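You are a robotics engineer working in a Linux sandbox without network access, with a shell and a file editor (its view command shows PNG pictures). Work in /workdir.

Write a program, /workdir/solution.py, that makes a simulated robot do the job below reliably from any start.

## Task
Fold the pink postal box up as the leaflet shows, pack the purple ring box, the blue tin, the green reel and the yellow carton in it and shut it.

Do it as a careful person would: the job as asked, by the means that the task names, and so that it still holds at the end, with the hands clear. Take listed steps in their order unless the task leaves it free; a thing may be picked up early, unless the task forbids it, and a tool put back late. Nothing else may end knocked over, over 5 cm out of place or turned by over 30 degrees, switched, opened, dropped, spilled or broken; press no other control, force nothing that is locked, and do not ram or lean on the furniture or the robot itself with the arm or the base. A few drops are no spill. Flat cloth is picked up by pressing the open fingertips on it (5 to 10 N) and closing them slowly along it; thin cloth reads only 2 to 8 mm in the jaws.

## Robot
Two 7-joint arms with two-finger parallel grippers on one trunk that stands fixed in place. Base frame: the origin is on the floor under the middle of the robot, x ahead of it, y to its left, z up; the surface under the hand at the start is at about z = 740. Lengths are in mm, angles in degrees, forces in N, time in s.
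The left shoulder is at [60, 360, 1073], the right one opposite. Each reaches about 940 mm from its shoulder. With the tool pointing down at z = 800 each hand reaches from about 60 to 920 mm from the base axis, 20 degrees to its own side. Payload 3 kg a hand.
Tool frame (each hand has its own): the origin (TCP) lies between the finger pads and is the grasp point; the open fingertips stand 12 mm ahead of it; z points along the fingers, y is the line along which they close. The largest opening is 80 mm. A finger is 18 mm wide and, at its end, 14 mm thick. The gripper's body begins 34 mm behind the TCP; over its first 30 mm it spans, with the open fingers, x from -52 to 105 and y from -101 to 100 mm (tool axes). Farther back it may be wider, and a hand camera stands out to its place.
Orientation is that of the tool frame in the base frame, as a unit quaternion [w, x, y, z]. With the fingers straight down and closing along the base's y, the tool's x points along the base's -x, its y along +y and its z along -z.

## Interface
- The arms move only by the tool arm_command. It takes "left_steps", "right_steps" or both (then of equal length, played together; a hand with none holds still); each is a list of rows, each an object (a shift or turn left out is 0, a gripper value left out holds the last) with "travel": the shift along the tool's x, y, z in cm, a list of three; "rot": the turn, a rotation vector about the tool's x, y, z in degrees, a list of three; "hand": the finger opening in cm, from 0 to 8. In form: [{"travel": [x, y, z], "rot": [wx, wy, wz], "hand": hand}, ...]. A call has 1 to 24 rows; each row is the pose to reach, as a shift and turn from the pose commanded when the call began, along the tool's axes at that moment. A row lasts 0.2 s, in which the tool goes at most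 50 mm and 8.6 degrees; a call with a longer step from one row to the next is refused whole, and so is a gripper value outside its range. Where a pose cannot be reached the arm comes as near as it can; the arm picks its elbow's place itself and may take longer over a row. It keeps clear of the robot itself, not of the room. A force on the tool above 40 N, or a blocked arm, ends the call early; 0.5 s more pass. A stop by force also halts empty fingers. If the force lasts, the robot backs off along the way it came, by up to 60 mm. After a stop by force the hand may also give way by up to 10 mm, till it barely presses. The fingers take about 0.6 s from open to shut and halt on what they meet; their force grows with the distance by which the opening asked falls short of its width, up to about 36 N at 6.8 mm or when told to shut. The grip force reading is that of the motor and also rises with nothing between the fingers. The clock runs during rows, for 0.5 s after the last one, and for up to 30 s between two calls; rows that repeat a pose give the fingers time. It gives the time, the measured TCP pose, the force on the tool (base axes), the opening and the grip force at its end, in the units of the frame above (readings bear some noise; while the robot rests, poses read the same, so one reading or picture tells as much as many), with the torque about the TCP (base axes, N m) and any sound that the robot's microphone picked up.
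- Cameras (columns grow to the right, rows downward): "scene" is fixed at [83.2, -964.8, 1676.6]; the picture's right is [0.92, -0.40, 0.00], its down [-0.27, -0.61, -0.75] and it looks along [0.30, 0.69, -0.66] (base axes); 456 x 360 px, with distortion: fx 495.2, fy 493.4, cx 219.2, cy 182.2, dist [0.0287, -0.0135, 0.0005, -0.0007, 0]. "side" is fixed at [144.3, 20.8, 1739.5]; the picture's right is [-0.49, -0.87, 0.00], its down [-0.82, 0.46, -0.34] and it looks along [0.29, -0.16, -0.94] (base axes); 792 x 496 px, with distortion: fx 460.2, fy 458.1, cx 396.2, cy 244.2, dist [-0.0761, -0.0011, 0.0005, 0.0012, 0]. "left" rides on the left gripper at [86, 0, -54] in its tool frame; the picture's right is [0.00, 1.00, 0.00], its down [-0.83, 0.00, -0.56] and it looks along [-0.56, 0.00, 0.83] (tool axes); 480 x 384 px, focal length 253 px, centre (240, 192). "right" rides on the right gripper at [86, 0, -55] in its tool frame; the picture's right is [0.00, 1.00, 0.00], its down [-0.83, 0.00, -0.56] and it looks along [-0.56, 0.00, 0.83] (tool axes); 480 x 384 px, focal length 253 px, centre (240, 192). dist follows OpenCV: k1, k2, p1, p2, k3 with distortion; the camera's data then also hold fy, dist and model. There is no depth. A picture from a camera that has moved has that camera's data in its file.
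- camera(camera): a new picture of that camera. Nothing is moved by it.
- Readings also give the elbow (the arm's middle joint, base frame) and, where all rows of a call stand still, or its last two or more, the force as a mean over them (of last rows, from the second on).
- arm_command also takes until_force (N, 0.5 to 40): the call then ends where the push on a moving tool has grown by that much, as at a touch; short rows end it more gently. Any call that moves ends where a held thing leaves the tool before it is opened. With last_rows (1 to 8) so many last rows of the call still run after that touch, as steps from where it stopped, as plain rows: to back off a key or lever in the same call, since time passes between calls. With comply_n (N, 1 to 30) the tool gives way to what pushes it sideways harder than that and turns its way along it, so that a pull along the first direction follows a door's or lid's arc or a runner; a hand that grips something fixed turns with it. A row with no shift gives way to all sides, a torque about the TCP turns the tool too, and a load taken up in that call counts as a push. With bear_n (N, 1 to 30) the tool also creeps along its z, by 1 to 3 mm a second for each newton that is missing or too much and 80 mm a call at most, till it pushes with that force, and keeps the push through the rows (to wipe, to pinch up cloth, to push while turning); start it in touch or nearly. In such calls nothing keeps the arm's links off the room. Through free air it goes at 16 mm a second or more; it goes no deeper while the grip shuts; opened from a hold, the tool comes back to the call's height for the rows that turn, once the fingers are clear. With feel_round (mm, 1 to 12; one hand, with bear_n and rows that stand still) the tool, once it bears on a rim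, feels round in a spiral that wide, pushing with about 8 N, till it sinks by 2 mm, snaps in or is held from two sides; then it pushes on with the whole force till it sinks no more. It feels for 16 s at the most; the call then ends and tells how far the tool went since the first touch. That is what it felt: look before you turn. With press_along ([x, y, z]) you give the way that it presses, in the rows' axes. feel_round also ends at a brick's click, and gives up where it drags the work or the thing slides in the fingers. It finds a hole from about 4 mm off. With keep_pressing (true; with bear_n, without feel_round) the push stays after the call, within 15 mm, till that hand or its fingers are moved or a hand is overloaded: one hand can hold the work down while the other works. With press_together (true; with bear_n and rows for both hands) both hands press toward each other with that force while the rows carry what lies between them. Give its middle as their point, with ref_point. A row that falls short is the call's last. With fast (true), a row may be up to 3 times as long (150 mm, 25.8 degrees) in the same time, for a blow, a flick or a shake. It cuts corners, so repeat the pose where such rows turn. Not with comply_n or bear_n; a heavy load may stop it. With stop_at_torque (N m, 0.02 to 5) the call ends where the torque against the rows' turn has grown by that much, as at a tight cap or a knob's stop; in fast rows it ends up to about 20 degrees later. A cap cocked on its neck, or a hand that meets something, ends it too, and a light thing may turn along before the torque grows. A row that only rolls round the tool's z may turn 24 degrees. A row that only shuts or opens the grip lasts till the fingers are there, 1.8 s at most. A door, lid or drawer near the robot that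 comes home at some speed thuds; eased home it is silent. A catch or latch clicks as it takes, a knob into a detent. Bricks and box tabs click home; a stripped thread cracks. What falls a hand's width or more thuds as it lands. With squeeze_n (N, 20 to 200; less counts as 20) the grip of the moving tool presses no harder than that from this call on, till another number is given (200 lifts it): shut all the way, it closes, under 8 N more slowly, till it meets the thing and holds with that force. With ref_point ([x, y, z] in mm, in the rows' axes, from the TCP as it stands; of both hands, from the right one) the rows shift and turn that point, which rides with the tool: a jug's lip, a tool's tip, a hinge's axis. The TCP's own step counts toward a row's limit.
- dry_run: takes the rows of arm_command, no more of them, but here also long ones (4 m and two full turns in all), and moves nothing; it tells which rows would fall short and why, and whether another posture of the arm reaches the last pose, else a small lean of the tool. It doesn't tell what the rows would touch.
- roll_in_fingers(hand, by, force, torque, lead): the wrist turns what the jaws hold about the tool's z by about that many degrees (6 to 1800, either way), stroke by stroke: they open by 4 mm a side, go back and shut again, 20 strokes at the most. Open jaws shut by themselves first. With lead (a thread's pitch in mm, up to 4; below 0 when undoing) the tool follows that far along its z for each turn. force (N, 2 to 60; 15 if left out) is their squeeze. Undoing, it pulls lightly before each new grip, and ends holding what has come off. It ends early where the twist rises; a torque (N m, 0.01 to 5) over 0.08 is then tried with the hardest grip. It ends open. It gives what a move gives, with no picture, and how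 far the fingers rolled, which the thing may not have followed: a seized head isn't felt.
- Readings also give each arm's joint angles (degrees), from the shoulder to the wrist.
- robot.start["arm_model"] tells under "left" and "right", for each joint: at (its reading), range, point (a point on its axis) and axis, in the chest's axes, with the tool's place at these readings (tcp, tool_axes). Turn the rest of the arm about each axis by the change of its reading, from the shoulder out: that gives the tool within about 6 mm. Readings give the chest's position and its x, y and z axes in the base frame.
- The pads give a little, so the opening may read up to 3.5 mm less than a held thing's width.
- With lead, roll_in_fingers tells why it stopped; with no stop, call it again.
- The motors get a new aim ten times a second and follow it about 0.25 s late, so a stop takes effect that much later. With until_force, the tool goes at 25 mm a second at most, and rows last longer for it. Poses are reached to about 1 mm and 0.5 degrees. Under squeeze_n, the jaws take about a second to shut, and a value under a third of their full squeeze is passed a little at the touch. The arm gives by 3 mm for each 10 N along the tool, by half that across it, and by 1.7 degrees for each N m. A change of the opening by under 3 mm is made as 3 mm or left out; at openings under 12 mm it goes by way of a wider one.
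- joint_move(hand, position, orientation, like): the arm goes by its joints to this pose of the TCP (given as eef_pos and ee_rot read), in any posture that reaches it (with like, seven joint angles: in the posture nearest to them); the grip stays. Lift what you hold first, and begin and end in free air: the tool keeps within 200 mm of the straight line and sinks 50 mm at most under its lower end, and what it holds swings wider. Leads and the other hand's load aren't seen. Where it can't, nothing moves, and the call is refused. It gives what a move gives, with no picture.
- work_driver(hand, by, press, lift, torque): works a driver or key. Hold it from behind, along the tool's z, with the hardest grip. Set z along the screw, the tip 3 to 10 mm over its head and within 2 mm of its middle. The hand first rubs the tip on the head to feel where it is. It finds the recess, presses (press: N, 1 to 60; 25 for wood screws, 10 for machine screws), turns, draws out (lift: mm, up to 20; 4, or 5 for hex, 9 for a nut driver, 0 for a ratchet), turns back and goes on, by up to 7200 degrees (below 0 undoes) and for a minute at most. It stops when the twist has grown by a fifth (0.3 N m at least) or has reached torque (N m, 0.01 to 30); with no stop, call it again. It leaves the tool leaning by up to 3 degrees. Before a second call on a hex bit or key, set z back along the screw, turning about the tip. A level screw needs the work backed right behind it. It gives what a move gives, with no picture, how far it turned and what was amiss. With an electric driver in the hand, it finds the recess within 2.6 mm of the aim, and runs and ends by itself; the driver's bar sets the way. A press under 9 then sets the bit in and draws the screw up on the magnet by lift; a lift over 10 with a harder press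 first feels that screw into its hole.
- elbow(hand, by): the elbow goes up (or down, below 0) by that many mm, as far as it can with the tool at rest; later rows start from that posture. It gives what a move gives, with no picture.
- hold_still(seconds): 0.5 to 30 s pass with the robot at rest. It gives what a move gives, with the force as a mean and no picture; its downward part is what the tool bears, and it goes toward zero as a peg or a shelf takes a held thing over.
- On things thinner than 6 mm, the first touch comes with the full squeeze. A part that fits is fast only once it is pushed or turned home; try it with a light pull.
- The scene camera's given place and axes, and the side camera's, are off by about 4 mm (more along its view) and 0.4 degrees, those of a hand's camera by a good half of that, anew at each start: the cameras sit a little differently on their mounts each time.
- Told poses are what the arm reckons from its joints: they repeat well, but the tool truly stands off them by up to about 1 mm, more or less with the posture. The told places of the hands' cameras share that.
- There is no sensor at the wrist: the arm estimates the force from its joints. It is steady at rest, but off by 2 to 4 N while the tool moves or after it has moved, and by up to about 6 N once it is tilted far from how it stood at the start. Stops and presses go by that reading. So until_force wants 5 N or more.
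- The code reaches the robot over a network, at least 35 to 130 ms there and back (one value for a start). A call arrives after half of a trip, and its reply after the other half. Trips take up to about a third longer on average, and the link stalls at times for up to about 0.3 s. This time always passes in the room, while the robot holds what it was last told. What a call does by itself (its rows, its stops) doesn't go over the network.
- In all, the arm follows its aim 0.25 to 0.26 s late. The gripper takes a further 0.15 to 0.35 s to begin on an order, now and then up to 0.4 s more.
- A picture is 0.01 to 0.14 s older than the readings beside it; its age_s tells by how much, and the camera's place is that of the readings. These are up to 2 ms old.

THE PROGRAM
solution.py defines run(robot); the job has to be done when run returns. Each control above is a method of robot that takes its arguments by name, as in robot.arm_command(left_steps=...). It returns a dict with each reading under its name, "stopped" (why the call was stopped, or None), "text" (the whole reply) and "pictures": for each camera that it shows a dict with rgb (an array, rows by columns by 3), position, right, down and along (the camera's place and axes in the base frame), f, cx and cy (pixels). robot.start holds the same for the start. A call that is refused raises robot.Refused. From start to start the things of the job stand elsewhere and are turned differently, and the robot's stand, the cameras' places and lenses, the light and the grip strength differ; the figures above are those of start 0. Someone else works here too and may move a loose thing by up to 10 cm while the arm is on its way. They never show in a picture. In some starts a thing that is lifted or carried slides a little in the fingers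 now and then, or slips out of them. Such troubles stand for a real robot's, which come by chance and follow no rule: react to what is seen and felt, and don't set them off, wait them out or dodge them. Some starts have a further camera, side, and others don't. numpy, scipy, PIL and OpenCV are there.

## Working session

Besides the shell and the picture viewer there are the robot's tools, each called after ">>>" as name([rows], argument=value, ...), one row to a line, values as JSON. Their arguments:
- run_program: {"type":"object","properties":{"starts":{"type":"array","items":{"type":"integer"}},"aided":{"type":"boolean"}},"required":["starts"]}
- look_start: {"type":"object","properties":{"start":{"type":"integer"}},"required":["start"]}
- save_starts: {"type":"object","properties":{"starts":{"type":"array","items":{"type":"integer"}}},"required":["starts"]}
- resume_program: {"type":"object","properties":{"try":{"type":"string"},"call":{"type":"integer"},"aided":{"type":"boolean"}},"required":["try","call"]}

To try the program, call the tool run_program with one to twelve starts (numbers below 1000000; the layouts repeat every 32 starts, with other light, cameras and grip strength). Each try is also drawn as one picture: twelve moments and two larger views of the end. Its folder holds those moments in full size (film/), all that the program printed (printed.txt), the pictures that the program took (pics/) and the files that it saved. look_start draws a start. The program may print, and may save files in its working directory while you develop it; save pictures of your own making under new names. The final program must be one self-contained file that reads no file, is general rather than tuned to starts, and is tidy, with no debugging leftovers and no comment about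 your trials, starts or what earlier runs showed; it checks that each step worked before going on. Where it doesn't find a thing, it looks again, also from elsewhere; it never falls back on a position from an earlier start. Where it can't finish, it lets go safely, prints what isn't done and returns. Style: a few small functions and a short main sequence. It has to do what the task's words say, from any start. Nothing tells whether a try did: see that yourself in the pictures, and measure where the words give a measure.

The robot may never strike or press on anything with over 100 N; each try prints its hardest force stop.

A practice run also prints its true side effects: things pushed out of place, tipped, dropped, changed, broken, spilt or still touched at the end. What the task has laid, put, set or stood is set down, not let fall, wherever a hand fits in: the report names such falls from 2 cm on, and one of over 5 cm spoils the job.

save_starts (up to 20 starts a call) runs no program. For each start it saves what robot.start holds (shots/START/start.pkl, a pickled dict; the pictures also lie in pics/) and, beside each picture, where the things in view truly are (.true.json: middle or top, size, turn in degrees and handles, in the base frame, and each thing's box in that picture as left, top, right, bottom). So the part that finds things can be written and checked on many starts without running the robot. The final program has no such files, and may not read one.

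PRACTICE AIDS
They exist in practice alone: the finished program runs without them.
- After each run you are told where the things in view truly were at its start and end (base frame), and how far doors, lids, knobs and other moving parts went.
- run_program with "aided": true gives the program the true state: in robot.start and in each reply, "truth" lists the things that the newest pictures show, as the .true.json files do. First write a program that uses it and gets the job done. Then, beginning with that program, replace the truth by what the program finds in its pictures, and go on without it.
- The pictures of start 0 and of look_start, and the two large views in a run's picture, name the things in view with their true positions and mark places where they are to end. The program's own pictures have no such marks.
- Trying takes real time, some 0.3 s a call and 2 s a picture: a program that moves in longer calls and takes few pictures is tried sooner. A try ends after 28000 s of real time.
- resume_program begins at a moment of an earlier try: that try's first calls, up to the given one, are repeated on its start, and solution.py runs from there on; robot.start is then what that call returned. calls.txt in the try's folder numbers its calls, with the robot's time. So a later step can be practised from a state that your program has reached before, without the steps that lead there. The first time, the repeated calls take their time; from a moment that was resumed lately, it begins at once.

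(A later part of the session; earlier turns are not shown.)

>>> run_program(starts=[1028,1029,1030,1031,1032,1033,1034,1035,1036,1037], aided=false)

```text
start 1028: the program ran to its end; ended at 937 s after 361 calls; force stops 0; side effects: none; picture: runs/137_start1028/film.png
truly, at the start (base frame, mm): pink postal box middle [614.0, 24.0, 741.0], turned -121.0 degrees; purple ring box middle [570.0, 290.0, 755.0], turned 44.0 degrees; pink postal box inside top [616.0, 23.0, 743.0], turned -121.0 degrees; blue tin middle [651.0, 247.0, 751.0], turned -77.0 degrees; green reel middle [591.0, -263.0, 750.0], turned -126.0 degrees; yellow carton middle [788.0, -359.0, 751.0], turned 76.0 degrees; pink postal box left front ear middle [598.0, 172.0, 741.0], turned to -0.0 degrees (shut 90.0, open 0.0); pink postal box inner wall middle [497.0, 95.0, 741.0], turned to 0.0 degrees (shut 90.0, open 0.0); pink postal box wall top middle [518.0, 83.0, 741.0], turned to -0.0 degrees (shut 90.0, open 0.0); pink postal box right back ear middle [628.0, -122.0, 741.0], turned to 0.0 degrees (shut 90.0, open 0.0); pink postal box front wall middle [539.0, 70.0, 741.0], turned to -0.0 degrees (shut 90.0, open 0.0); pink postal box left side middle [676.0, 125.0, 741.0], turned to 0.0 degrees (shut 90.0, open 0.0); pink postal box right side middle [553.0, -77.0, 741.0], turned to 0.0 degrees (shut 90.0, open 0.0); pink postal box right lid wing middle [707.0, -159.0, 741.0], turned to 0.0 degrees (shut 90.0, open 0.0); pink postal box right front ear middle [476.0, -30.0, 741.0], turned to -0.0 degrees (shut 90.0, open 0.0); pink postal box left back ear middle [750.0, 79.0, 741.0], turned to 0.0 degrees (shut 90.0, open 0.0)
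truly, at the end (base frame, mm): pink postal box middle [515.0, -40.0, 741.0], turned 0.0 degrees; purple ring box middle [479.0, -7.0, 758.0], turned -179.0 degrees; pink postal box inside top [515.0, -38.0, 743.0], turned 0.0 degrees; blue tin middle [479.0, -56.0, 754.0], turned 31.0 degrees; yellow carton middle [551.0, -58.0, 754.0], turned -180.0 degrees; pink postal box wall top middle [515.0, -103.0, 785.0], turned to 89.4 degrees (shut 90.0, open 0.0); pink postal box front wall middle [515.0, -107.0, 763.0], turned to 89.3 degrees (shut 90.0, open 0.0); pink postal box back wall middle [515.0, 28.0, 763.0], turned to 87.2 degrees (shut 90.0, open 0.0); pink postal box inner wall middle [515.0, -100.0, 763.0], turned to 89.7 degrees (shut 90.0, open 0.0); pink postal box lid flap middle [515.0, -95.0, 764.0], turned to 85.1 degrees (shut 90.0, open 0.0); pink postal box left front ear middle [445.0, -104.0, 763.0], turned to 89.5 degrees (shut 90.0, open 0.0); pink postal box left back ear middle [442.0, 23.0, 763.0], turned to 89.3 degrees (shut 90.0, open 0.0); pink postal box lid middle [515.0, -33.0, 783.0], turned to 94.5 degrees (shut 90.0, open 0.0); pink postal box right front ear middle [585.0, -103.0, 763.0], turned to 89.5 degrees (shut 90.0, open 0.0); pink postal box right back ear middle [587.0, 24.0, 763.0], turned to 89.3 degrees (shut 90.0, open 0.0); pink postal box left lid wing middle [424.0, -35.0, 767.0], turned to 92.7 degrees (shut 90.0, open 0.0)
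truly, parts that move: pink postal box left front ear turns from 90 (shut) to 0 (open) degrees: -0 at the start, -0 to 152.5 on the way, 89.5 at the end; pink postal box inner wall turns from 90 (shut) to 0 (open) degrees: 0 at the start, 0 to 109.8 on the way, 89.7 at the end; pink postal box wall top turns from 90 (shut) to 0 (open) degrees: -0 at the start, -0 to 89.7 on the way, 89.4 at the end; pink postal box right back ear turns from 90 (shut) to 0 (open) degrees: 0 at the start, 0 to 152.1 on the way, 89.3 at the end; pink postal box front wall turns from 90 (shut) to 0 (open) degrees: -0 at the start, -0 to 91.6 on the way, 89.3 at the end; pink postal box left side turns from 90 (shut) to 0 (open) degrees: 0 at the start, 0 to 133.7 on the way, 89.6 at the end; pink postal box right side turns from 90 (shut) to 0 (open) degrees: 0 at the start, 0 to 133 on the way, 89.4 at the end; pink postal box right lid wing turns from 90 (shut) to 0 (open) degrees: 0 at the start, 0 to 165.5 on the way, 92.1 at the end
The box is folded, packed and shut.

start 1029: the program ran to its end; ended at 1024 s after 414 calls; force stops 0; side effects: none; picture: runs/137_start1029/film.png
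truly, at the start (base frame, mm): pink postal box middle [525.0, 32.0, 741.0], turned -83.0 degrees; purple ring box middle [405.0, 237.0, 755.0], turned 170.0 degrees; pink postal box inside top [526.0, 32.0, 743.0], turned -83.0 degrees; blue tin middle [617.0, 287.0, 751.0], turned 158.0 degrees; green reel middle [665.0, -171.0, 750.0], turned -67.0 degrees; yellow carton middle [522.0, -178.0, 751.0], turned -58.0 degrees; pink postal box right back ear middle [626.0, -75.0, 741.0], turned to 0.0 degrees (shut 90.0, open 0.0); pink postal box right side middle [539.0, -86.0, 741.0], turned to 0.0 degrees (shut 90.0, open 0.0); pink postal box right front ear middle [449.0, -96.0, 741.0], turned to -0.0 degrees (shut 90.0, open 0.0); pink postal box right lid wing middle [710.0, -55.0, 741.0], turned to 0.0 degrees (shut 90.0, open 0.0); pink postal box left side middle [511.0, 149.0, 741.0], turned to 0.0 degrees (shut 90.0, open 0.0); pink postal box left back ear middle [598.0, 159.0, 741.0], turned to 0.0 degrees (shut 90.0, open 0.0); pink postal box left front ear middle [421.0, 138.0, 741.0], turned to -0.0 degrees (shut 90.0, open 0.0); pink postal box back wall middle [612.0, 42.0, 741.0], turned to -0.0 degrees (shut 90.0, open 0.0); pink postal box left lid wing middle [685.0, 159.0, 741.0], turned to 0.0 degrees (shut 90.0, open 0.0); pink postal box lid middle [695.0, 51.0, 741.0], turned to -0.0 degrees (shut 90.0, open 0.0)
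truly, at the end (base frame, mm): pink postal box middle [500.0, -40.0, 741.0], turned 1.0 degrees; purple ring box middle [464.0, -11.0, 758.0], turned -88.0 degrees; pink postal box inside top [500.0, -39.0, 743.0], turned 1.0 degrees; blue tin middle [464.0, -60.0, 754.0], turned -104.0 degrees; yellow carton middle [538.0, -59.0, 754.0], turned 0.0 degrees; pink postal box wall top middle [501.0, -104.0, 785.0], turned to 89.7 degrees (shut 90.0, open 0.0); pink postal box front wall middle [501.0, -107.0, 763.0], turned to 89.3 degrees (shut 90.0, open 0.0); pink postal box lid flap middle [500.0, -96.0, 767.0], turned to 86.3 degrees (shut 90.0, open 0.0); pink postal box back wall middle [499.0, 27.0, 763.0], turned to 87.0 degrees (shut 90.0, open 0.0); pink postal box inner wall middle [501.0, -100.0, 763.0], turned to 89.4 degrees (shut 90.0, open 0.0); pink postal box lid middle [500.0, -33.0, 784.0], turned to 93.1 degrees (shut 90.0, open 0.0); pink postal box left front ear middle [431.0, -105.0, 763.0], turned to 89.5 degrees (shut 90.0, open 0.0); pink postal box right front ear middle [570.0, -103.0, 763.0], turned to 89.5 degrees (shut 90.0, open 0.0); pink postal box right back ear middle [572.0, 24.0, 763.0], turned to 89.3 degrees (shut 90.0, open 0.0); pink postal box left back ear middle [427.0, 22.0, 763.0], turned to 89.3 degrees (shut 90.0, open 0.0); pink postal box right lid wing middle [591.0, -35.0, 768.0], turned to 92.4 degrees (shut 90.0, open 0.0)
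truly, parts that move: pink postal box right back ear turns from 90 (shut) to 0 (open) degrees: 0 at the start, 0 to 152.4 on the way, 89.3 at the end; pink postal box right side turns from 90 (shut) to 0 (open) degrees: 0 at the start, 0 to 132.1 on the way, 89.1 at the end; pink postal box right front ear turns from 90 (shut) to 0 (open) degrees: -0 at the start, -0 to 149 on the way, 89.5 at the end; pink postal box right lid wing turns from 90 (shut) to 0 (open) degrees: 0 at the start, 0 to 166.1 on the way, 92.4 at the end; pink postal box left side turns from 90 (shut) to 0 (open) degrees: 0 at the start, 0 to 132.4 on the way, 89.7 at the end; pink postal box left back ear turns from 90 (shut) to 0 (open) degrees: 0 at the start, 0 to 148.8 on the way, 89.3 at the end; pink postal box left front ear turns from 90 (shut) to 0 (open) degrees: -0 at the start, -0 to 151.9 on the way, 89.5 at the end; pink postal box back wall turns from 90 (shut) to 0 (open) degrees: -0 at the start, -0.2 to 90.6 on the way, 87 at the end
Drawing back: stopped in row 4 (right hand): the held thing left the tool; the commanded pose is now the measured one
Drawing back: stopped in row 12 (left hand): the held thing left the tool; the commanded pose is now the measured one
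Drawing back: stopped in row 11 (right hand): the held thing left the tool; the commanded pose is now the measured one
The box is folded, packed and shut.

start 1030: the program ran to its end; ended at 413 s after 163 calls; force stops 0; side effects: none; picture: runs/137_start1030/film.png
truly, at the start (base frame, mm): pink postal box middle [593.0, 82.0, 741.0], turned -69.0 degrees; purple ring box middle [565.0, 356.0, 755.0], turned 39.0 degrees; pink postal box inside top [595.0, 83.0, 743.0], turned -69.0 degrees; blue tin middle [756.0, 346.0, 751.0], turned 97.0 degrees; green reel middle [676.0, -307.0, 750.0], turned -8.0 degrees; yellow carton middle [538.0, -225.0, 751.0], turned 47.0 degrees; pink postal box left back ear middle [633.0, 223.0, 741.0], turned to 0.0 degrees (shut 90.0, open 0.0); pink postal box left lid wing middle [718.0, 245.0, 741.0], turned to 0.0 degrees (shut 90.0, open 0.0); pink postal box left side middle [551.0, 193.0, 741.0], turned to 0.0 degrees (shut 90.0, open 0.0); pink postal box back wall middle [676.0, 114.0, 741.0], turned to -0.0 degrees (shut 90.0, open 0.0); pink postal box left front ear middle [467.0, 160.0, 741.0], turned to -0.0 degrees (shut 90.0, open 0.0); pink postal box lid middle [754.0, 143.0, 741.0], turned to -0.0 degrees (shut 90.0, open 0.0); pink postal box right front ear middle [551.0, -60.0, 741.0], turned to -0.0 degrees (shut 90.0, open 0.0); pink postal box right side middle [636.0, -28.0, 741.0], turned to 0.0 degrees (shut 90.0, open 0.0); pink postal box lid flap middle [827.0, 171.0, 741.0], turned to 0.0 degrees (shut 90.0, open 0.0); pink postal box front wall middle [511.0, 51.0, 741.0], turned to -0.0 degrees (shut 90.0, open 0.0)
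truly, at the end (base frame, mm): pink postal box middle [576.0, -45.0, 742.0], turned -90.0 degrees; purple ring box middle [565.0, 356.0, 755.0], turned 39.0 degrees; pink postal box inside top [578.0, -45.0, 743.0], turned -90.0 degrees; blue tin middle [756.0, 346.0, 751.0], turned 97.0 degrees; green reel middle [670.0, -425.0, 750.0], turned -19.0 degrees; yellow carton middle [520.0, -426.0, 751.0], turned 90.0 degrees; pink postal box right side middle [577.0, -146.0, 763.0], turned to 77.6 degrees (shut 90.0, open 0.0); pink postal box left side middle [576.0, 56.0, 763.0], turned to 78.1 degrees (shut 90.0, open 0.0); pink postal box right back ear middle [641.0, -122.0, 768.0], turned to 86.5 degrees (shut 90.0, open 0.0); pink postal box left back ear middle [640.0, 32.0, 767.0], turned to 87.7 degrees (shut 90.0, open 0.0); pink postal box right front ear middle [512.0, -120.0, 768.0], turned to 87.1 degrees (shut 90.0, open 0.0); pink postal box left front ear middle [511.0, 29.0, 768.0], turned to 87.3 degrees (shut 90.0, open 0.0); pink postal box back wall middle [664.0, -45.0, 742.0], turned to -0.0 degrees (shut 90.0, open 0.0); pink postal box front wall middle [488.0, -45.0, 742.0], turned to 0.0 degrees (shut 90.0, open 0.0); pink postal box left lid wing middle [750.0, 64.0, 742.0], turned to 0.1 degrees (shut 90.0, open 0.0); pink postal box right lid wing middle [751.0, -152.0, 742.0], turned to 0.1 degrees (shut 90.0, open 0.0)
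truly, parts that move: pink postal box left back ear turns from 90 (shut) to 0 (open) degrees: 0 at the start, 0 to 152 on the way, 87.7 at the end; pink postal box left lid wing turns from 90 (shut) to 0 (open) degrees: 0 at the start, 0 to 0.1 on the way, 0.1 at the end; pink postal box left side turns from 90 (shut) to 0 (open) degrees: 0 at the start, 0 to 131.5 on the way, 78.1 at the end; pink postal box back wall turns from 90 (shut) to 0 (open) degrees: -0 at the start, -0.1 to -0 on the way, -0 at the end; pink postal box left front ear turns from 90 (shut) to 0 (open) degrees: -0 at the start, -0 to 150.8 on the way, 87.3 at the end; pink postal box lid turns from 90 (shut) to 0 (open) degrees: -0 at the start, -0 to -0 on the way, 0 at the end; pink postal box right front ear turns from 90 (shut) to 0 (open) degrees: -0 at the start, -0 to 150.9 on the way, 87.1 at the end; pink postal box right side turns from 90 (shut) to 0 (open) degrees: 0 at the start, 0 to 131 on the way, 77.6 at the end
Not done: fold the ears, roll the front wall, fold the back wall, fold the flap, fold the wings, pack the things, shut the lid (it is not right after 4 tries).

start 1031: the program ran to its end; ended at 986 s after 381 calls; force stops 0; side effects: none; picture: runs/137_start1031/film.png
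truly, at the start (base frame, mm): pink postal box middle [527.0, 108.0, 741.0], turned -91.0 degrees; purple ring box middle [491.0, 382.0, 755.0], turned 176.0 degrees; pink postal box inside top [528.0, 108.0, 743.0], turned -91.0 degrees; blue tin middle [610.0, 371.0, 751.0], turned -17.0 degrees; green reel middle [488.0, -201.0, 750.0], turned -57.0 degrees; yellow carton middle [714.0, -155.0, 751.0], turned 128.0 degrees; pink postal box left front ear middle [438.0, 227.0, 741.0], turned to -0.0 degrees (shut 90.0, open 0.0); pink postal box left side middle [528.0, 226.0, 741.0], turned to 0.0 degrees (shut 90.0, open 0.0); pink postal box front wall middle [438.0, 109.0, 741.0], turned to -0.0 degrees (shut 90.0, open 0.0); pink postal box left back ear middle [616.0, 224.0, 741.0], turned to 0.0 degrees (shut 90.0, open 0.0); pink postal box wall top middle [413.0, 109.0, 741.0], turned to -0.0 degrees (shut 90.0, open 0.0); pink postal box inner wall middle [389.0, 110.0, 741.0], turned to 0.0 degrees (shut 90.0, open 0.0); pink postal box right side middle [525.0, -10.0, 741.0], turned to 0.0 degrees (shut 90.0, open 0.0); pink postal box right back ear middle [612.0, -11.0, 741.0], turned to 0.0 degrees (shut 90.0, open 0.0); pink postal box back wall middle [615.0, 106.0, 741.0], turned to -0.0 degrees (shut 90.0, open 0.0); pink postal box right front ear middle [435.0, -9.0, 741.0], turned to -0.0 degrees (shut 90.0, open 0.0)
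truly, at the end (base frame, mm): pink postal box middle [500.0, -39.0, 741.0], turned 1.0 degrees; pink postal box inside top [500.0, -38.0, 743.0], turned 1.0 degrees; blue tin middle [464.0, -58.0, 754.0], turned 84.0 degrees; green reel middle [537.0, -12.0, 753.0], turned 3.0 degrees; yellow carton middle [536.0, -56.0, 754.0], turned -179.0 degrees; pink postal box wall top middle [500.0, -103.0, 785.0], turned to 90.2 degrees (shut 90.0, open 0.0); pink postal box front wall middle [500.0, -106.0, 763.0], turned to 89.3 degrees (shut 90.0, open 0.0); pink postal box back wall middle [499.0, 28.0, 763.0], turned to 87.1 degrees (shut 90.0, open 0.0); pink postal box inner wall middle [500.0, -99.0, 763.0], turned to 88.9 degrees (shut 90.0, open 0.0); pink postal box lid flap middle [500.0, -95.0, 765.0], turned to 85.5 degrees (shut 90.0, open 0.0); pink postal box lid middle [500.0, -32.0, 783.0], turned to 94.0 degrees (shut 90.0, open 0.0); pink postal box left front ear middle [431.0, -104.0, 763.0], turned to 89.5 degrees (shut 90.0, open 0.0); pink postal box right front ear middle [570.0, -102.0, 763.0], turned to 89.5 degrees (shut 90.0, open 0.0); pink postal box right back ear middle [571.0, 25.0, 763.0], turned to 89.3 degrees (shut 90.0, open 0.0); pink postal box left back ear middle [427.0, 23.0, 763.0], turned to 89.3 degrees (shut 90.0, open 0.0); pink postal box right lid wing middle [591.0, -34.0, 767.0], turned to 92.7 degrees (shut 90.0, open 0.0)
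truly, parts that move: pink postal box left front ear turns from 90 (shut) to 0 (open) degrees: -0 at the start, -0 to 153.2 on the way, 89.5 at the end; pink postal box left side turns from 90 (shut) to 0 (open) degrees: 0 at the start, 0 to 131.5 on the way, 89.9 at the end; pink postal box front wall turns from 90 (shut) to 0 (open) degrees: -0 at the start, -0 to 91.4 on the way, 89.3 at the end; pink postal box left back ear turns from 90 (shut) to 0 (open) degrees: 0 at the start, 0 to 151.7 on the way, 89.3 at the end; pink postal box wall top turns from 90 (shut) to 0 (open) degrees: -0 at the start, -0 to 90.6 on the way, 90.2 at the end; pink postal box inner wall turns from 90 (shut) to 0 (open) degrees: 0 at the start, 0 to 109.3 on the way, 88.9 at the end; pink postal box right side turns from 90 (shut) to 0 (open) degrees: 0 at the start, 0 to 131.6 on the way, 89.3 at the end; pink postal box right back ear turns from 90 (shut) to 0 (open) degrees: 0 at the start, 0 to 156.6 on the way, 89.3 at the end
Drawing back: the thing is not in the fingers
The box is folded, packed and shut.

start 1032: the program ran to its end; ended at 1028 s after 431 calls; force stops 0; side effects: none; picture: runs/137_start1032/film.png
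truly, at the start (base frame, mm): pink postal box middle [585.0, -9.0, 741.0], turned -73.0 degrees; purple ring box middle [489.0, 214.0, 755.0], turned 134.0 degrees; pink postal box inside top [587.0, -8.0, 743.0], turned -73.0 degrees; blue tin middle [615.0, 203.0, 751.0], turned 9.0 degrees; green reel middle [533.0, -275.0, 750.0], turned -80.0 degrees; yellow carton middle [623.0, -383.0, 751.0], turned 135.0 degrees; pink postal box left side middle [551.0, 104.0, 741.0], turned to 0.0 degrees (shut 90.0, open 0.0); pink postal box right front ear middle [533.0, -148.0, 741.0], turned to -0.0 degrees (shut 90.0, open 0.0); pink postal box left front ear middle [464.0, 78.0, 741.0], turned to -0.0 degrees (shut 90.0, open 0.0); pink postal box right side middle [620.0, -122.0, 741.0], turned to 0.0 degrees (shut 90.0, open 0.0); pink postal box left back ear middle [635.0, 130.0, 741.0], turned to 0.0 degrees (shut 90.0, open 0.0); pink postal box right back ear middle [703.0, -96.0, 741.0], turned to 0.0 degrees (shut 90.0, open 0.0); pink postal box left lid wing middle [720.0, 145.0, 741.0], turned to 0.0 degrees (shut 90.0, open 0.0); pink postal box front wall middle [501.0, -34.0, 741.0], turned to -0.0 degrees (shut 90.0, open 0.0); pink postal box wall top middle [477.0, -42.0, 741.0], turned to -0.0 degrees (shut 90.0, open 0.0); pink postal box inner wall middle [454.0, -49.0, 741.0], turned to 0.0 degrees (shut 90.0, open 0.0)
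truly, at the end (base frame, mm): pink postal box middle [515.0, -33.0, 741.0], turned -91.0 degrees; purple ring box middle [551.0, 3.0, 758.0], turned 179.0 degrees; pink postal box inside top [517.0, -33.0, 743.0], turned -91.0 degrees; blue tin middle [501.0, 4.0, 754.0], turned 35.0 degrees; green reel middle [547.0, -69.0, 753.0], turned -105.0 degrees; yellow carton middle [499.0, -173.0, 751.0], turned 89.0 degrees; pink postal box lid flap middle [721.0, -35.0, 845.0], turned to 65.0 degrees (shut 90.0, open 0.0); pink postal box lid middle [671.0, -35.0, 796.0], turned to -0.2 degrees (shut 90.0, open 0.0); pink postal box left lid wing middle [666.0, 56.0, 811.0], turned to 94.0 degrees (shut 90.0, open 0.0); pink postal box right lid wing middle [664.0, -126.0, 811.0], turned to 93.2 degrees (shut 90.0, open 0.0); pink postal box left back ear middle [580.0, 38.0, 763.0], turned to 88.5 degrees (shut 90.0, open 0.0); pink postal box back wall middle [600.0, -34.0, 753.0], turned to 31.6 degrees (shut 90.0, open 0.0); pink postal box right back ear middle [579.0, -106.0, 763.0], turned to 87.1 degrees (shut 90.0, open 0.0); pink postal box wall top middle [452.0, -32.0, 785.0], turned to 89.8 degrees (shut 90.0, open 0.0); pink postal box left side middle [516.0, 63.0, 763.0], turned to 90.1 degrees (shut 90.0, open 0.0); pink postal box inner wall middle [455.0, -33.0, 763.0], turned to 89.2 degrees (shut 90.0, open 0.0)
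truly, parts that move: pink postal box left side turns from 90 (shut) to 0 (open) degrees: 0 at the start, 0 to 130.1 on the way, 90.1 at the end; pink postal box right front ear turns from 90 (shut) to 0 (open) degrees: -0 at the start, -0 to 153.9 on the way, 89.5 at the end; pink postal box left front ear turns from 90 (shut) to 0 (open) degrees: -0 at the start, -0 to 155.1 on the way, 89.5 at the end; pink postal box right side turns from 90 (shut) to 0 (open) degrees: 0 at the start, 0 to 134 on the way, 89.6 at the end; pink postal box left back ear turns from 90 (shut) to 0 (open) degrees: 0 at the start, 0 to 154.3 on the way, 88.5 at the end; pink postal box right back ear turns from 90 (shut) to 0 (open) degrees: 0 at the start, 0 to 151.8 on the way, 87.1 at the end; pink postal box left lid wing turns from 90 (shut) to 0 (open) degrees: 0 at the start, 0 to 167.2 on the way, 94 at the end; pink postal box front wall turns from 90 (shut) to 0 (open) degrees: -0 at the start, -0 to 91.6 on the way, 89.3 at the end
Drawing back: the thing is not in the fingers
Drawing back: stopped in row 10 (right hand): the held thing left the tool; the commanded pose is now the measured one
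Drawing back: a finger landed on something
Drawing back: a finger landed on something
Drawing back: a finger landed on something
Drawing back: a finger landed on something
Drawing back: a finger landed on something
Drawing back: a finger landed on something
Not done: pack the things, shut the lid (it is not right after 7 tries).

start 1033: the program ran to its end; ended at 1017 s after 408 calls; force stops 0; side effects: none; picture: runs/137_start1033/film.png
truly, at the start (base frame, mm): pink postal box middle [645.0, -126.0, 741.0], turned -112.0 degrees; purple ring box middle [767.0, 63.0, 755.0], turned 1.0 degrees; pink postal box inside top [647.0, -127.0, 743.0], turned -112.0 degrees; blue tin middle [644.0, 134.0, 751.0], turned 7.0 degrees; green reel middle [572.0, -339.0, 750.0], turned -70.0 degrees; yellow carton middle [775.0, -373.0, 751.0], turned 71.0 degrees; pink postal box right front ear middle [518.0, -203.0, 741.0], turned to -0.0 degrees (shut 90.0, open 0.0); pink postal box right side middle [602.0, -236.0, 741.0], turned to 0.0 degrees (shut 90.0, open 0.0); pink postal box right back ear middle [683.0, -268.0, 741.0], turned to 0.0 degrees (shut 90.0, open 0.0); pink postal box front wall middle [563.0, -94.0, 741.0], turned to -0.0 degrees (shut 90.0, open 0.0); pink postal box wall top middle [540.0, -85.0, 741.0], turned to -0.0 degrees (shut 90.0, open 0.0); pink postal box inner wall middle [517.0, -76.0, 741.0], turned to 0.0 degrees (shut 90.0, open 0.0); pink postal box right lid wing middle [767.0, -291.0, 741.0], turned to 0.0 degrees (shut 90.0, open 0.0); pink postal box back wall middle [727.0, -159.0, 741.0], turned to -0.0 degrees (shut 90.0, open 0.0); pink postal box left front ear middle [604.0, 17.0, 741.0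], turned to -0.0 degrees (shut 90.0, open 0.0); pink postal box lid middle [804.0, -189.0, 741.0], turned to -0.0 degrees (shut 90.0, open 0.0)
truly, at the end (base frame, mm): pink postal box middle [573.0, -41.0, 741.0], turned 0.0 degrees; purple ring box middle [538.0, -8.0, 758.0], turned 91.0 degrees; pink postal box inside top [573.0, -39.0, 743.0], turned 0.0 degrees; blue tin middle [537.0, -59.0, 754.0], turned 127.0 degrees; green reel middle [610.0, -14.0, 753.0], turned 8.0 degrees; yellow carton middle [610.0, -58.0, 754.0], turned -180.0 degrees; pink postal box wall top middle [573.0, -104.0, 785.0], turned to 89.1 degrees (shut 90.0, open 0.0); pink postal box left front ear middle [504.0, -104.0, 763.0], turned to 89.5 degrees (shut 90.0, open 0.0); pink postal box left back ear middle [500.0, 23.0, 763.0], turned to 89.3 degrees (shut 90.0, open 0.0); pink postal box front wall middle [573.0, -107.0, 763.0], turned to 89.3 degrees (shut 90.0, open 0.0); pink postal box back wall middle [573.0, 27.0, 763.0], turned to 87.2 degrees (shut 90.0, open 0.0); pink postal box inner wall middle [573.0, -100.0, 764.0], turned to 90.0 degrees (shut 90.0, open 0.0); pink postal box lid flap middle [573.0, -96.0, 764.0], turned to 85.2 degrees (shut 90.0, open 0.0); pink postal box lid middle [573.0, -34.0, 783.0], turned to 94.4 degrees (shut 90.0, open 0.0); pink postal box left lid wing middle [482.0, -36.0, 767.0], turned to 93.6 degrees (shut 90.0, open 0.0); pink postal box right front ear middle [643.0, -104.0, 763.0], turned to 89.5 degrees (shut 90.0, open 0.0)
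truly, parts that move: pink postal box right front ear turns from 90 (shut) to 0 (open) degrees: -0 at the start, -0 to 152.2 on the way, 89.5 at the end; pink postal box right side turns from 90 (shut) to 0 (open) degrees: 0 at the start, 0 to 131.7 on the way, 89.4 at the end; pink postal box right back ear turns from 90 (shut) to 0 (open) degrees: 0 at the start, 0 to 151.6 on the way, 89.3 at the end; pink postal box front wall turns from 90 (shut) to 0 (open) degrees: -0 at the start, -0 to 91.7 on the way, 89.3 at the end; pink postal box wall top turns from 90 (shut) to 0 (open) degrees: -0 at the start, -0 to 89.8 on the way, 89.1 at the end; pink postal box inner wall turns from 90 (shut) to 0 (open) degrees: 0 at the start, 0 to 109.1 on the way, 90 at the end; pink postal box right lid wing turns from 90 (shut) to 0 (open) degrees: 0 at the start, 0 to 170.4 on the way, 95.5 at the end; pink postal box back wall turns from 90 (shut) to 0 (open) degrees: -0 at the start, -0.2 to 90.6 on the way, 87.2 at the end
Drawing back: a finger landed on something
Drawing back: stopped in row 11 (right hand): the held thing left the tool; the commanded pose is now the measured one
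The box is folded, packed and shut.

start 1034: the program ran to its end; ended at 951 s after 366 calls; force stops 0; side effects: none; picture: runs/137_start1034/film.png
truly, at the start (base frame, mm): pink postal box middle [528.0, 72.0, 741.0], turned -89.0 degrees; purple ring box middle [607.0, 267.0, 755.0], turned 31.0 degrees; pink postal box inside top [530.0, 72.0, 743.0], turned -89.0 degrees; blue tin middle [440.0, 408.0, 751.0], turned 144.0 degrees; green reel middle [603.0, -119.0, 750.0], turned -63.0 degrees; yellow carton middle [423.0, -202.0, 751.0], turned 22.0 degrees; pink postal box left side middle [526.0, 190.0, 741.0], turned to 0.0 degrees (shut 90.0, open 0.0); pink postal box left front ear middle [436.0, 189.0, 741.0], turned to -0.0 degrees (shut 90.0, open 0.0); pink postal box left back ear middle [614.0, 192.0, 741.0], turned to 0.0 degrees (shut 90.0, open 0.0); pink postal box front wall middle [440.0, 71.0, 741.0], turned to -0.0 degrees (shut 90.0, open 0.0); pink postal box wall top middle [415.0, 70.0, 741.0], turned to -0.0 degrees (shut 90.0, open 0.0); pink postal box left lid wing middle [700.0, 183.0, 741.0], turned to 0.0 degrees (shut 90.0, open 0.0); pink postal box inner wall middle [391.0, 70.0, 741.0], turned to 0.0 degrees (shut 90.0, open 0.0); pink postal box back wall middle [617.0, 74.0, 741.0], turned to -0.0 degrees (shut 90.0, open 0.0); pink postal box right back ear middle [618.0, -44.0, 741.0], turned to 0.0 degrees (shut 90.0, open 0.0); pink postal box right lid wing middle [704.0, -33.0, 741.0], turned to 0.0 degrees (shut 90.0, open 0.0)
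truly, at the end (base frame, mm): pink postal box middle [500.0, -40.0, 741.0], turned 0.0 degrees; purple ring box middle [463.0, -6.0, 758.0], turned 91.0 degrees; pink postal box inside top [500.0, -38.0, 743.0], turned 0.0 degrees; green reel middle [537.0, -6.0, 753.0], turned 0.0 degrees; yellow carton middle [537.0, -58.0, 754.0], turned -179.0 degrees; pink postal box wall top middle [500.0, -104.0, 785.0], turned to 90.0 degrees (shut 90.0, open 0.0); pink postal box front wall middle [500.0, -107.0, 763.0], turned to 89.3 degrees (shut 90.0, open 0.0); pink postal box back wall middle [499.0, 28.0, 763.0], turned to 87.1 degrees (shut 90.0, open 0.0); pink postal box inner wall middle [500.0, -100.0, 763.0], turned to 89.1 degrees (shut 90.0, open 0.0); pink postal box lid flap middle [500.0, -95.0, 764.0], turned to 85.4 degrees (shut 90.0, open 0.0); pink postal box lid middle [500.0, -33.0, 783.0], turned to 94.1 degrees (shut 90.0, open 0.0); pink postal box left front ear middle [431.0, -104.0, 763.0], turned to 89.5 degrees (shut 90.0, open 0.0); pink postal box right front ear middle [570.0, -103.0, 763.0], turned to 89.5 degrees (shut 90.0, open 0.0); pink postal box right back ear middle [571.0, 24.0, 763.0], turned to 89.3 degrees (shut 90.0, open 0.0); pink postal box left back ear middle [427.0, 23.0, 763.0], turned to 89.3 degrees (shut 90.0, open 0.0); pink postal box right lid wing middle [591.0, -35.0, 767.0], turned to 93.0 degrees (shut 90.0, open 0.0)
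truly, parts that move: pink postal box left side turns from 90 (shut) to 0 (open) degrees: 0 at the start, 0 to 133.8 on the way, 89.7 at the end; pink postal box left front ear turns from 90 (shut) to 0 (open) degrees: -0 at the start, -0 to 153.3 on the way, 89.5 at the end; pink postal box left back ear turns from 90 (shut) to 0 (open) degrees: 0 at the start, 0 to 152 on the way, 89.3 at the end; pink postal box front wall turns from 90 (shut) to 0 (open) degrees: -0 at the start, -0 to 91.6 on the way, 89.3 at the end; pink postal box wall top turns from 90 (shut) to 0 (open) degrees: -0 at the start, -0 to 90.3 on the way, 90 at the end; pink postal box left lid wing turns from 90 (shut) to 0 (open) degrees: 0 at the start, 0 to 165.5 on the way, 93.4 at the end; pink postal box inner wall turns from 90 (shut) to 0 (open) degrees: 0 at the start, 0 to 109.2 on the way, 89.1 at the end; pink postal box back wall turns from 90 (shut) to 0 (open) degrees: -0 at the start, -0.3 to 90.6 on the way, 87.1 at the end
The box is folded, packed and shut.

start 1035: the program ran to its end; ended at 1060 s after 423 calls; force stops 1, the hardest at 40 N; side effects: none; picture: runs/137_start1035/film.png
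truly, at the start (base frame, mm): pink postal box middle [491.0, 171.0, 741.0], turned 90.0 degrees; purple ring box middle [351.0, 405.0, 755.0], turned 161.0 degrees; pink postal box inside top [489.0, 171.0, 743.0], turned 90.0 degrees; blue tin middle [525.0, 491.0, 751.0], turned 15.0 degrees; green reel middle [631.0, -110.0, 750.0], turned 13.0 degrees; yellow carton middle [722.0, 53.0, 751.0], turned -151.0 degrees; pink postal box left side middle [491.0, 53.0, 741.0], turned to 0.0 degrees (shut 90.0, open 0.0); pink postal box left back ear middle [403.0, 53.0, 741.0], turned to 0.0 degrees (shut 90.0, open 0.0); pink postal box left front ear middle [581.0, 53.0, 741.0], turned to -0.0 degrees (shut 90.0, open 0.0); pink postal box left lid wing middle [317.0, 63.0, 741.0], turned to 0.0 degrees (shut 90.0, open 0.0); pink postal box right side middle [491.0, 289.0, 741.0], turned to 0.0 degrees (shut 90.0, open 0.0); pink postal box back wall middle [403.0, 171.0, 741.0], turned to -0.0 degrees (shut 90.0, open 0.0); pink postal box right back ear middle [403.0, 289.0, 741.0], turned to 0.0 degrees (shut 90.0, open 0.0); pink postal box front wall middle [579.0, 171.0, 741.0], turned to -0.0 degrees (shut 90.0, open 0.0); pink postal box wall top middle [604.0, 171.0, 741.0], turned to -0.0 degrees (shut 90.0, open 0.0); pink postal box right front ear middle [581.0, 289.0, 741.0], turned to -0.0 degrees (shut 90.0, open 0.0)
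truly, at the end (base frame, mm): pink postal box middle [500.0, -40.0, 741.0], turned 1.0 degrees; purple ring box middle [464.0, -8.0, 758.0], turned -88.0 degrees; pink postal box inside top [500.0, -39.0, 743.0], turned 1.0 degrees; green reel middle [537.0, -11.0, 753.0], turned 72.0 degrees; yellow carton middle [537.0, -55.0, 754.0], turned -179.0 degrees; pink postal box wall top middle [500.0, -104.0, 785.0], turned to 89.9 degrees (shut 90.0, open 0.0); pink postal box front wall middle [501.0, -107.0, 763.0], turned to 89.3 degrees (shut 90.0, open 0.0); pink postal box back wall middle [499.0, 27.0, 763.0], turned to 87.1 degrees (shut 90.0, open 0.0); pink postal box lid flap middle [500.0, -96.0, 766.0], turned to 86.0 degrees (shut 90.0, open 0.0); pink postal box inner wall middle [500.0, -100.0, 763.0], turned to 89.2 degrees (shut 90.0, open 0.0); pink postal box lid middle [500.0, -33.0, 784.0], turned to 93.5 degrees (shut 90.0, open 0.0); pink postal box left front ear middle [431.0, -105.0, 763.0], turned to 89.5 degrees (shut 90.0, open 0.0); pink postal box right front ear middle [570.0, -103.0, 763.0], turned to 89.5 degrees (shut 90.0, open 0.0); pink postal box right back ear middle [571.0, 24.0, 763.0], turned to 89.3 degrees (shut 90.0, open 0.0); pink postal box left back ear middle [427.0, 22.0, 763.0], turned to 89.3 degrees (shut 90.0, open 0.0); pink postal box right lid wing middle [591.0, -35.0, 768.0], turned to 92.1 degrees (shut 90.0, open 0.0)
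truly, parts that move: pink postal box left side turns from 90 (shut) to 0 (open) degrees: 0 at the start, 0 to 133.6 on the way, 89.9 at the end; pink postal box left back ear turns from 90 (shut) to 0 (open) degrees: 0 at the start, 0 to 151.3 on the way, 89.3 at the end; pink postal box left front ear turns from 90 (shut) to 0 (open) degrees: -0 at the start, -0 to 151.4 on the way, 89.5 at the end; pink postal box left lid wing turns from 90 (shut) to 0 (open) degrees: 0 at the start, 0 to 165.4 on the way, 93 at the end; pink postal box right side turns from 90 (shut) to 0 (open) degrees: 0 at the start, 0 to 131.2 on the way, 89.2 at the end; pink postal box back wall turns from 90 (shut) to 0 (open) degrees: -0 at the start, -0.2 to 90.6 on the way, 87.1 at the end; pink postal box right back ear turns from 90 (shut) to 0 (open) degrees: 0 at the start, 0 to 153.6 on the way, 89.3 at the end; pink postal box front wall turns from 90 (shut) to 0 (open) degrees: -0 at the start, -0 to 91.6 on the way, 89.3 at the end
Drawing back: stopped in row 1 (right hand): the force on the tool passed its limit at 40 N (the readings are from after the stop); the commanded pose is now the measured one
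The box is folded, packed and shut.

start 1036: the program ran to its end; ended at 965 s after 382 calls; force stops 0; side effects: none; picture: runs/137_start1036/film.png
truly, at the start (base frame, mm): pink postal box middle [640.0, -90.0, 741.0], turned -4.0 degrees; purple ring box middle [478.0, 301.0, 755.0], turned -153.0 degrees; pink postal box inside top [640.0, -88.0, 743.0], turned -4.0 degrees; blue tin middle [693.0, 337.0, 751.0], turned 70.0 degrees; green reel middle [488.0, -240.0, 750.0], turned -23.0 degrees; yellow carton middle [630.0, -319.0, 751.0], turned -155.0 degrees; pink postal box inner wall middle [630.0, -227.0, 741.0], turned to 0.0 degrees (shut 90.0, open 0.0); pink postal box left front ear middle [516.0, -172.0, 741.0], turned to -0.0 degrees (shut 90.0, open 0.0); pink postal box wall top middle [632.0, -203.0, 741.0], turned to -0.0 degrees (shut 90.0, open 0.0); pink postal box front wall middle [634.0, -178.0, 741.0], turned to -0.0 degrees (shut 90.0, open 0.0); pink postal box left side middle [522.0, -82.0, 741.0], turned to 0.0 degrees (shut 90.0, open 0.0); pink postal box right front ear middle [751.0, -188.0, 741.0], turned to -0.0 degrees (shut 90.0, open 0.0); pink postal box left lid wing middle [544.0, 91.0, 741.0], turned to 0.0 degrees (shut 90.0, open 0.0); pink postal box lid flap middle [657.0, 159.0, 741.0], turned to 0.0 degrees (shut 90.0, open 0.0); pink postal box left back ear middle [528.0, 6.0, 741.0], turned to 0.0 degrees (shut 90.0, open 0.0); pink postal box right side middle [758.0, -98.0, 741.0], turned to 0.0 degrees (shut 90.0, open 0.0)
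truly, at the end (base frame, mm): pink postal box middle [513.0, -39.0, 741.0], turned 0.0 degrees; pink postal box inside top [513.0, -37.0, 743.0], turned 0.0 degrees; blue tin middle [478.0, -56.0, 754.0], turned 171.0 degrees; green reel middle [552.0, -11.0, 753.0], turned 45.0 degrees; yellow carton middle [550.0, -57.0, 754.0], turned 0.0 degrees; pink postal box wall top middle [514.0, -103.0, 785.0], turned to 89.2 degrees (shut 90.0, open 0.0); pink postal box front wall middle [514.0, -106.0, 763.0], turned to 89.3 degrees (shut 90.0, open 0.0); pink postal box back wall middle [513.0, 29.0, 763.0], turned to 87.2 degrees (shut 90.0, open 0.0); pink postal box inner wall middle [514.0, -99.0, 764.0], turned to 89.9 degrees (shut 90.0, open 0.0); pink postal box lid flap middle [514.0, -94.0, 764.0], turned to 85.3 degrees (shut 90.0, open 0.0); pink postal box left front ear middle [444.0, -103.0, 763.0], turned to 89.5 degrees (shut 90.0, open 0.0); pink postal box left back ear middle [441.0, 24.0, 763.0], turned to 89.3 degrees (shut 90.0, open 0.0); pink postal box lid middle [513.0, -32.0, 783.0], turned to 94.2 degrees (shut 90.0, open 0.0); pink postal box right front ear middle [583.0, -102.0, 763.0], turned to 89.5 degrees (shut 90.0, open 0.0); pink postal box left lid wing middle [422.0, -35.0, 767.0], turned to 93.6 degrees (shut 90.0, open 0.0); pink postal box left side middle [417.0, -39.0, 763.0], turned to 89.9 degrees (shut 90.0, open 0.0)
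truly, parts that move: pink postal box inner wall turns from 90 (shut) to 0 (open) degrees: 0 at the start, 0 to 109.9 on the way, 89.9 at the end; pink postal box left front ear turns from 90 (shut) to 0 (open) degrees: -0 at the start, -0.1 to 152.3 on the way, 89.5 at the end; pink postal box wall top turns from 90 (shut) to 0 (open) degrees: -0 at the start, -0 to 92.8 on the way, 89.2 at the end; pink postal box front wall turns from 90 (shut) to 0 (open) degrees: -0 at the start, -0 to 91.3 on the way, 89.3 at the end; pink postal box left side turns from 90 (shut) to 0 (open) degrees: 0 at the start, 0 to 134.2 on the way, 89.9 at the end; pink postal box right front ear turns from 90 (shut) to 0 (open) degrees: -0 at the start, -0 to 152.7 on the way, 89.5 at the end; pink postal box left lid wing turns from 90 (shut) to 0 (open) degrees: 0 at the start, 0 to 167.8 on the way, 93.6 at the end; pink postal box lid flap turns from 90 (shut) to 0 (open) degrees: 0 at the start, 0 to 118.4 on the way, 85.3 at the end
Drawing back: the thing is not in the fingers
The box is folded, packed and shut.

start 1037: the program ran to its end; ended at 1069 s after 424 calls; force stops 0; side effects: none; picture: runs/137_start1037/film.png
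truly, at the start (base frame, mm): pink postal box middle [707.0, -173.0, 741.0], turned 49.0 degrees; purple ring box middle [695.0, 125.0, 755.0], turned 155.0 degrees; pink postal box inside top [705.0, -172.0, 743.0], turned 49.0 degrees; blue tin middle [719.0, 204.0, 751.0], turned 45.0 degrees; green reel middle [628.0, -411.0, 750.0], turned 49.0 degrees; yellow carton middle [539.0, -349.0, 751.0], turned 173.0 degrees; pink postal box lid flap middle [517.0, -10.0, 741.0], turned to 0.0 degrees (shut 90.0, open 0.0); pink postal box lid middle [577.0, -61.0, 741.0], turned to -0.0 degrees (shut 90.0, open 0.0); pink postal box right lid wing middle [645.0, 22.0, 741.0], turned to 0.0 degrees (shut 90.0, open 0.0); pink postal box left lid wing middle [504.0, -141.0, 741.0], turned to 0.0 degrees (shut 90.0, open 0.0); pink postal box back wall middle [640.0, -115.0, 741.0], turned to -0.0 degrees (shut 90.0, open 0.0); pink postal box right back ear middle [717.0, -27.0, 741.0], turned to 0.0 degrees (shut 90.0, open 0.0); pink postal box left back ear middle [563.0, -205.0, 741.0], turned to 0.0 degrees (shut 90.0, open 0.0); pink postal box left side middle [629.0, -263.0, 741.0], turned to 0.0 degrees (shut 90.0, open 0.0); pink postal box left front ear middle [698.0, -321.0, 741.0], turned to -0.0 degrees (shut 90.0, open 0.0); pink postal box right side middle [784.0, -84.0, 741.0], turned to 0.0 degrees (shut 90.0, open 0.0)
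truly, at the end (base frame, mm): pink postal box middle [568.0, -39.0, 741.0], turned 0.0 degrees; purple ring box middle [531.0, -5.0, 758.0], turned -180.0 degrees; pink postal box inside top [568.0, -37.0, 743.0], turned 0.0 degrees; blue tin middle [532.0, -55.0, 754.0], turned 148.0 degrees; green reel middle [605.0, -8.0, 753.0], turned 124.0 degrees; yellow carton middle [604.0, -54.0, 754.0], turned 180.0 degrees; pink postal box wall top middle [567.0, -103.0, 785.0], turned to 89.4 degrees (shut 90.0, open 0.0); pink postal box left front ear middle [498.0, -102.0, 763.0], turned to 89.5 degrees (shut 90.0, open 0.0); pink postal box left back ear middle [496.0, 25.0, 763.0], turned to 89.3 degrees (shut 90.0, open 0.0); pink postal box front wall middle [567.0, -106.0, 763.0], turned to 89.3 degrees (shut 90.0, open 0.0); pink postal box lid flap middle [568.0, -94.0, 766.0], turned to 85.9 degrees (shut 90.0, open 0.0); pink postal box back wall middle [569.0, 29.0, 763.0], turned to 87.1 degrees (shut 90.0, open 0.0); pink postal box inner wall middle [568.0, -99.0, 763.0], turned to 89.6 degrees (shut 90.0, open 0.0); pink postal box lid middle [568.0, -32.0, 784.0], turned to 93.6 degrees (shut 90.0, open 0.0); pink postal box left lid wing middle [476.0, -34.0, 768.0], turned to 91.1 degrees (shut 90.0, open 0.0); pink postal box right front ear middle [637.0, -103.0, 763.0], turned to 89.5 degrees (shut 90.0, open 0.0)
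truly, parts that move: pink postal box lid flap turns from 90 (shut) to 0 (open) degrees: 0 at the start, 0 to 122.1 on the way, 85.9 at the end; pink postal box lid turns from 90 (shut) to 0 (open) degrees: -0 at the start, -0.3 to 93.6 on the way, 93.6 at the end; pink postal box right lid wing turns from 90 (shut) to 0 (open) degrees: 0 at the start, 0 to 164.9 on the way, 91.9 at the end; pink postal box left lid wing turns from 90 (shut) to 0 (open) degrees: 0 at the start, 0 to 163.1 on the way, 91.1 at the end; pink postal box back wall turns from 90 (shut) to 0 (open) degrees: -0 at the start, -0 to 90.6 on the way, 87.1 at the end; pink postal box right back ear turns from 90 (shut) to 0 (open) degrees: 0 at the start, 0 to 154 on the way, 89.3 at the end; pink postal box left back ear turns from 90 (shut) to 0 (open) degrees: 0 at the start, 0 to 153.9 on the way, 89.3 at the end; pink postal box left side turns from 90 (shut) to 0 (open) degrees: 0 at the start, 0 to 131 on the way, 90 at the end
Drawing back: the thing is not in the fingers
The box is folded, packed and shut.
```

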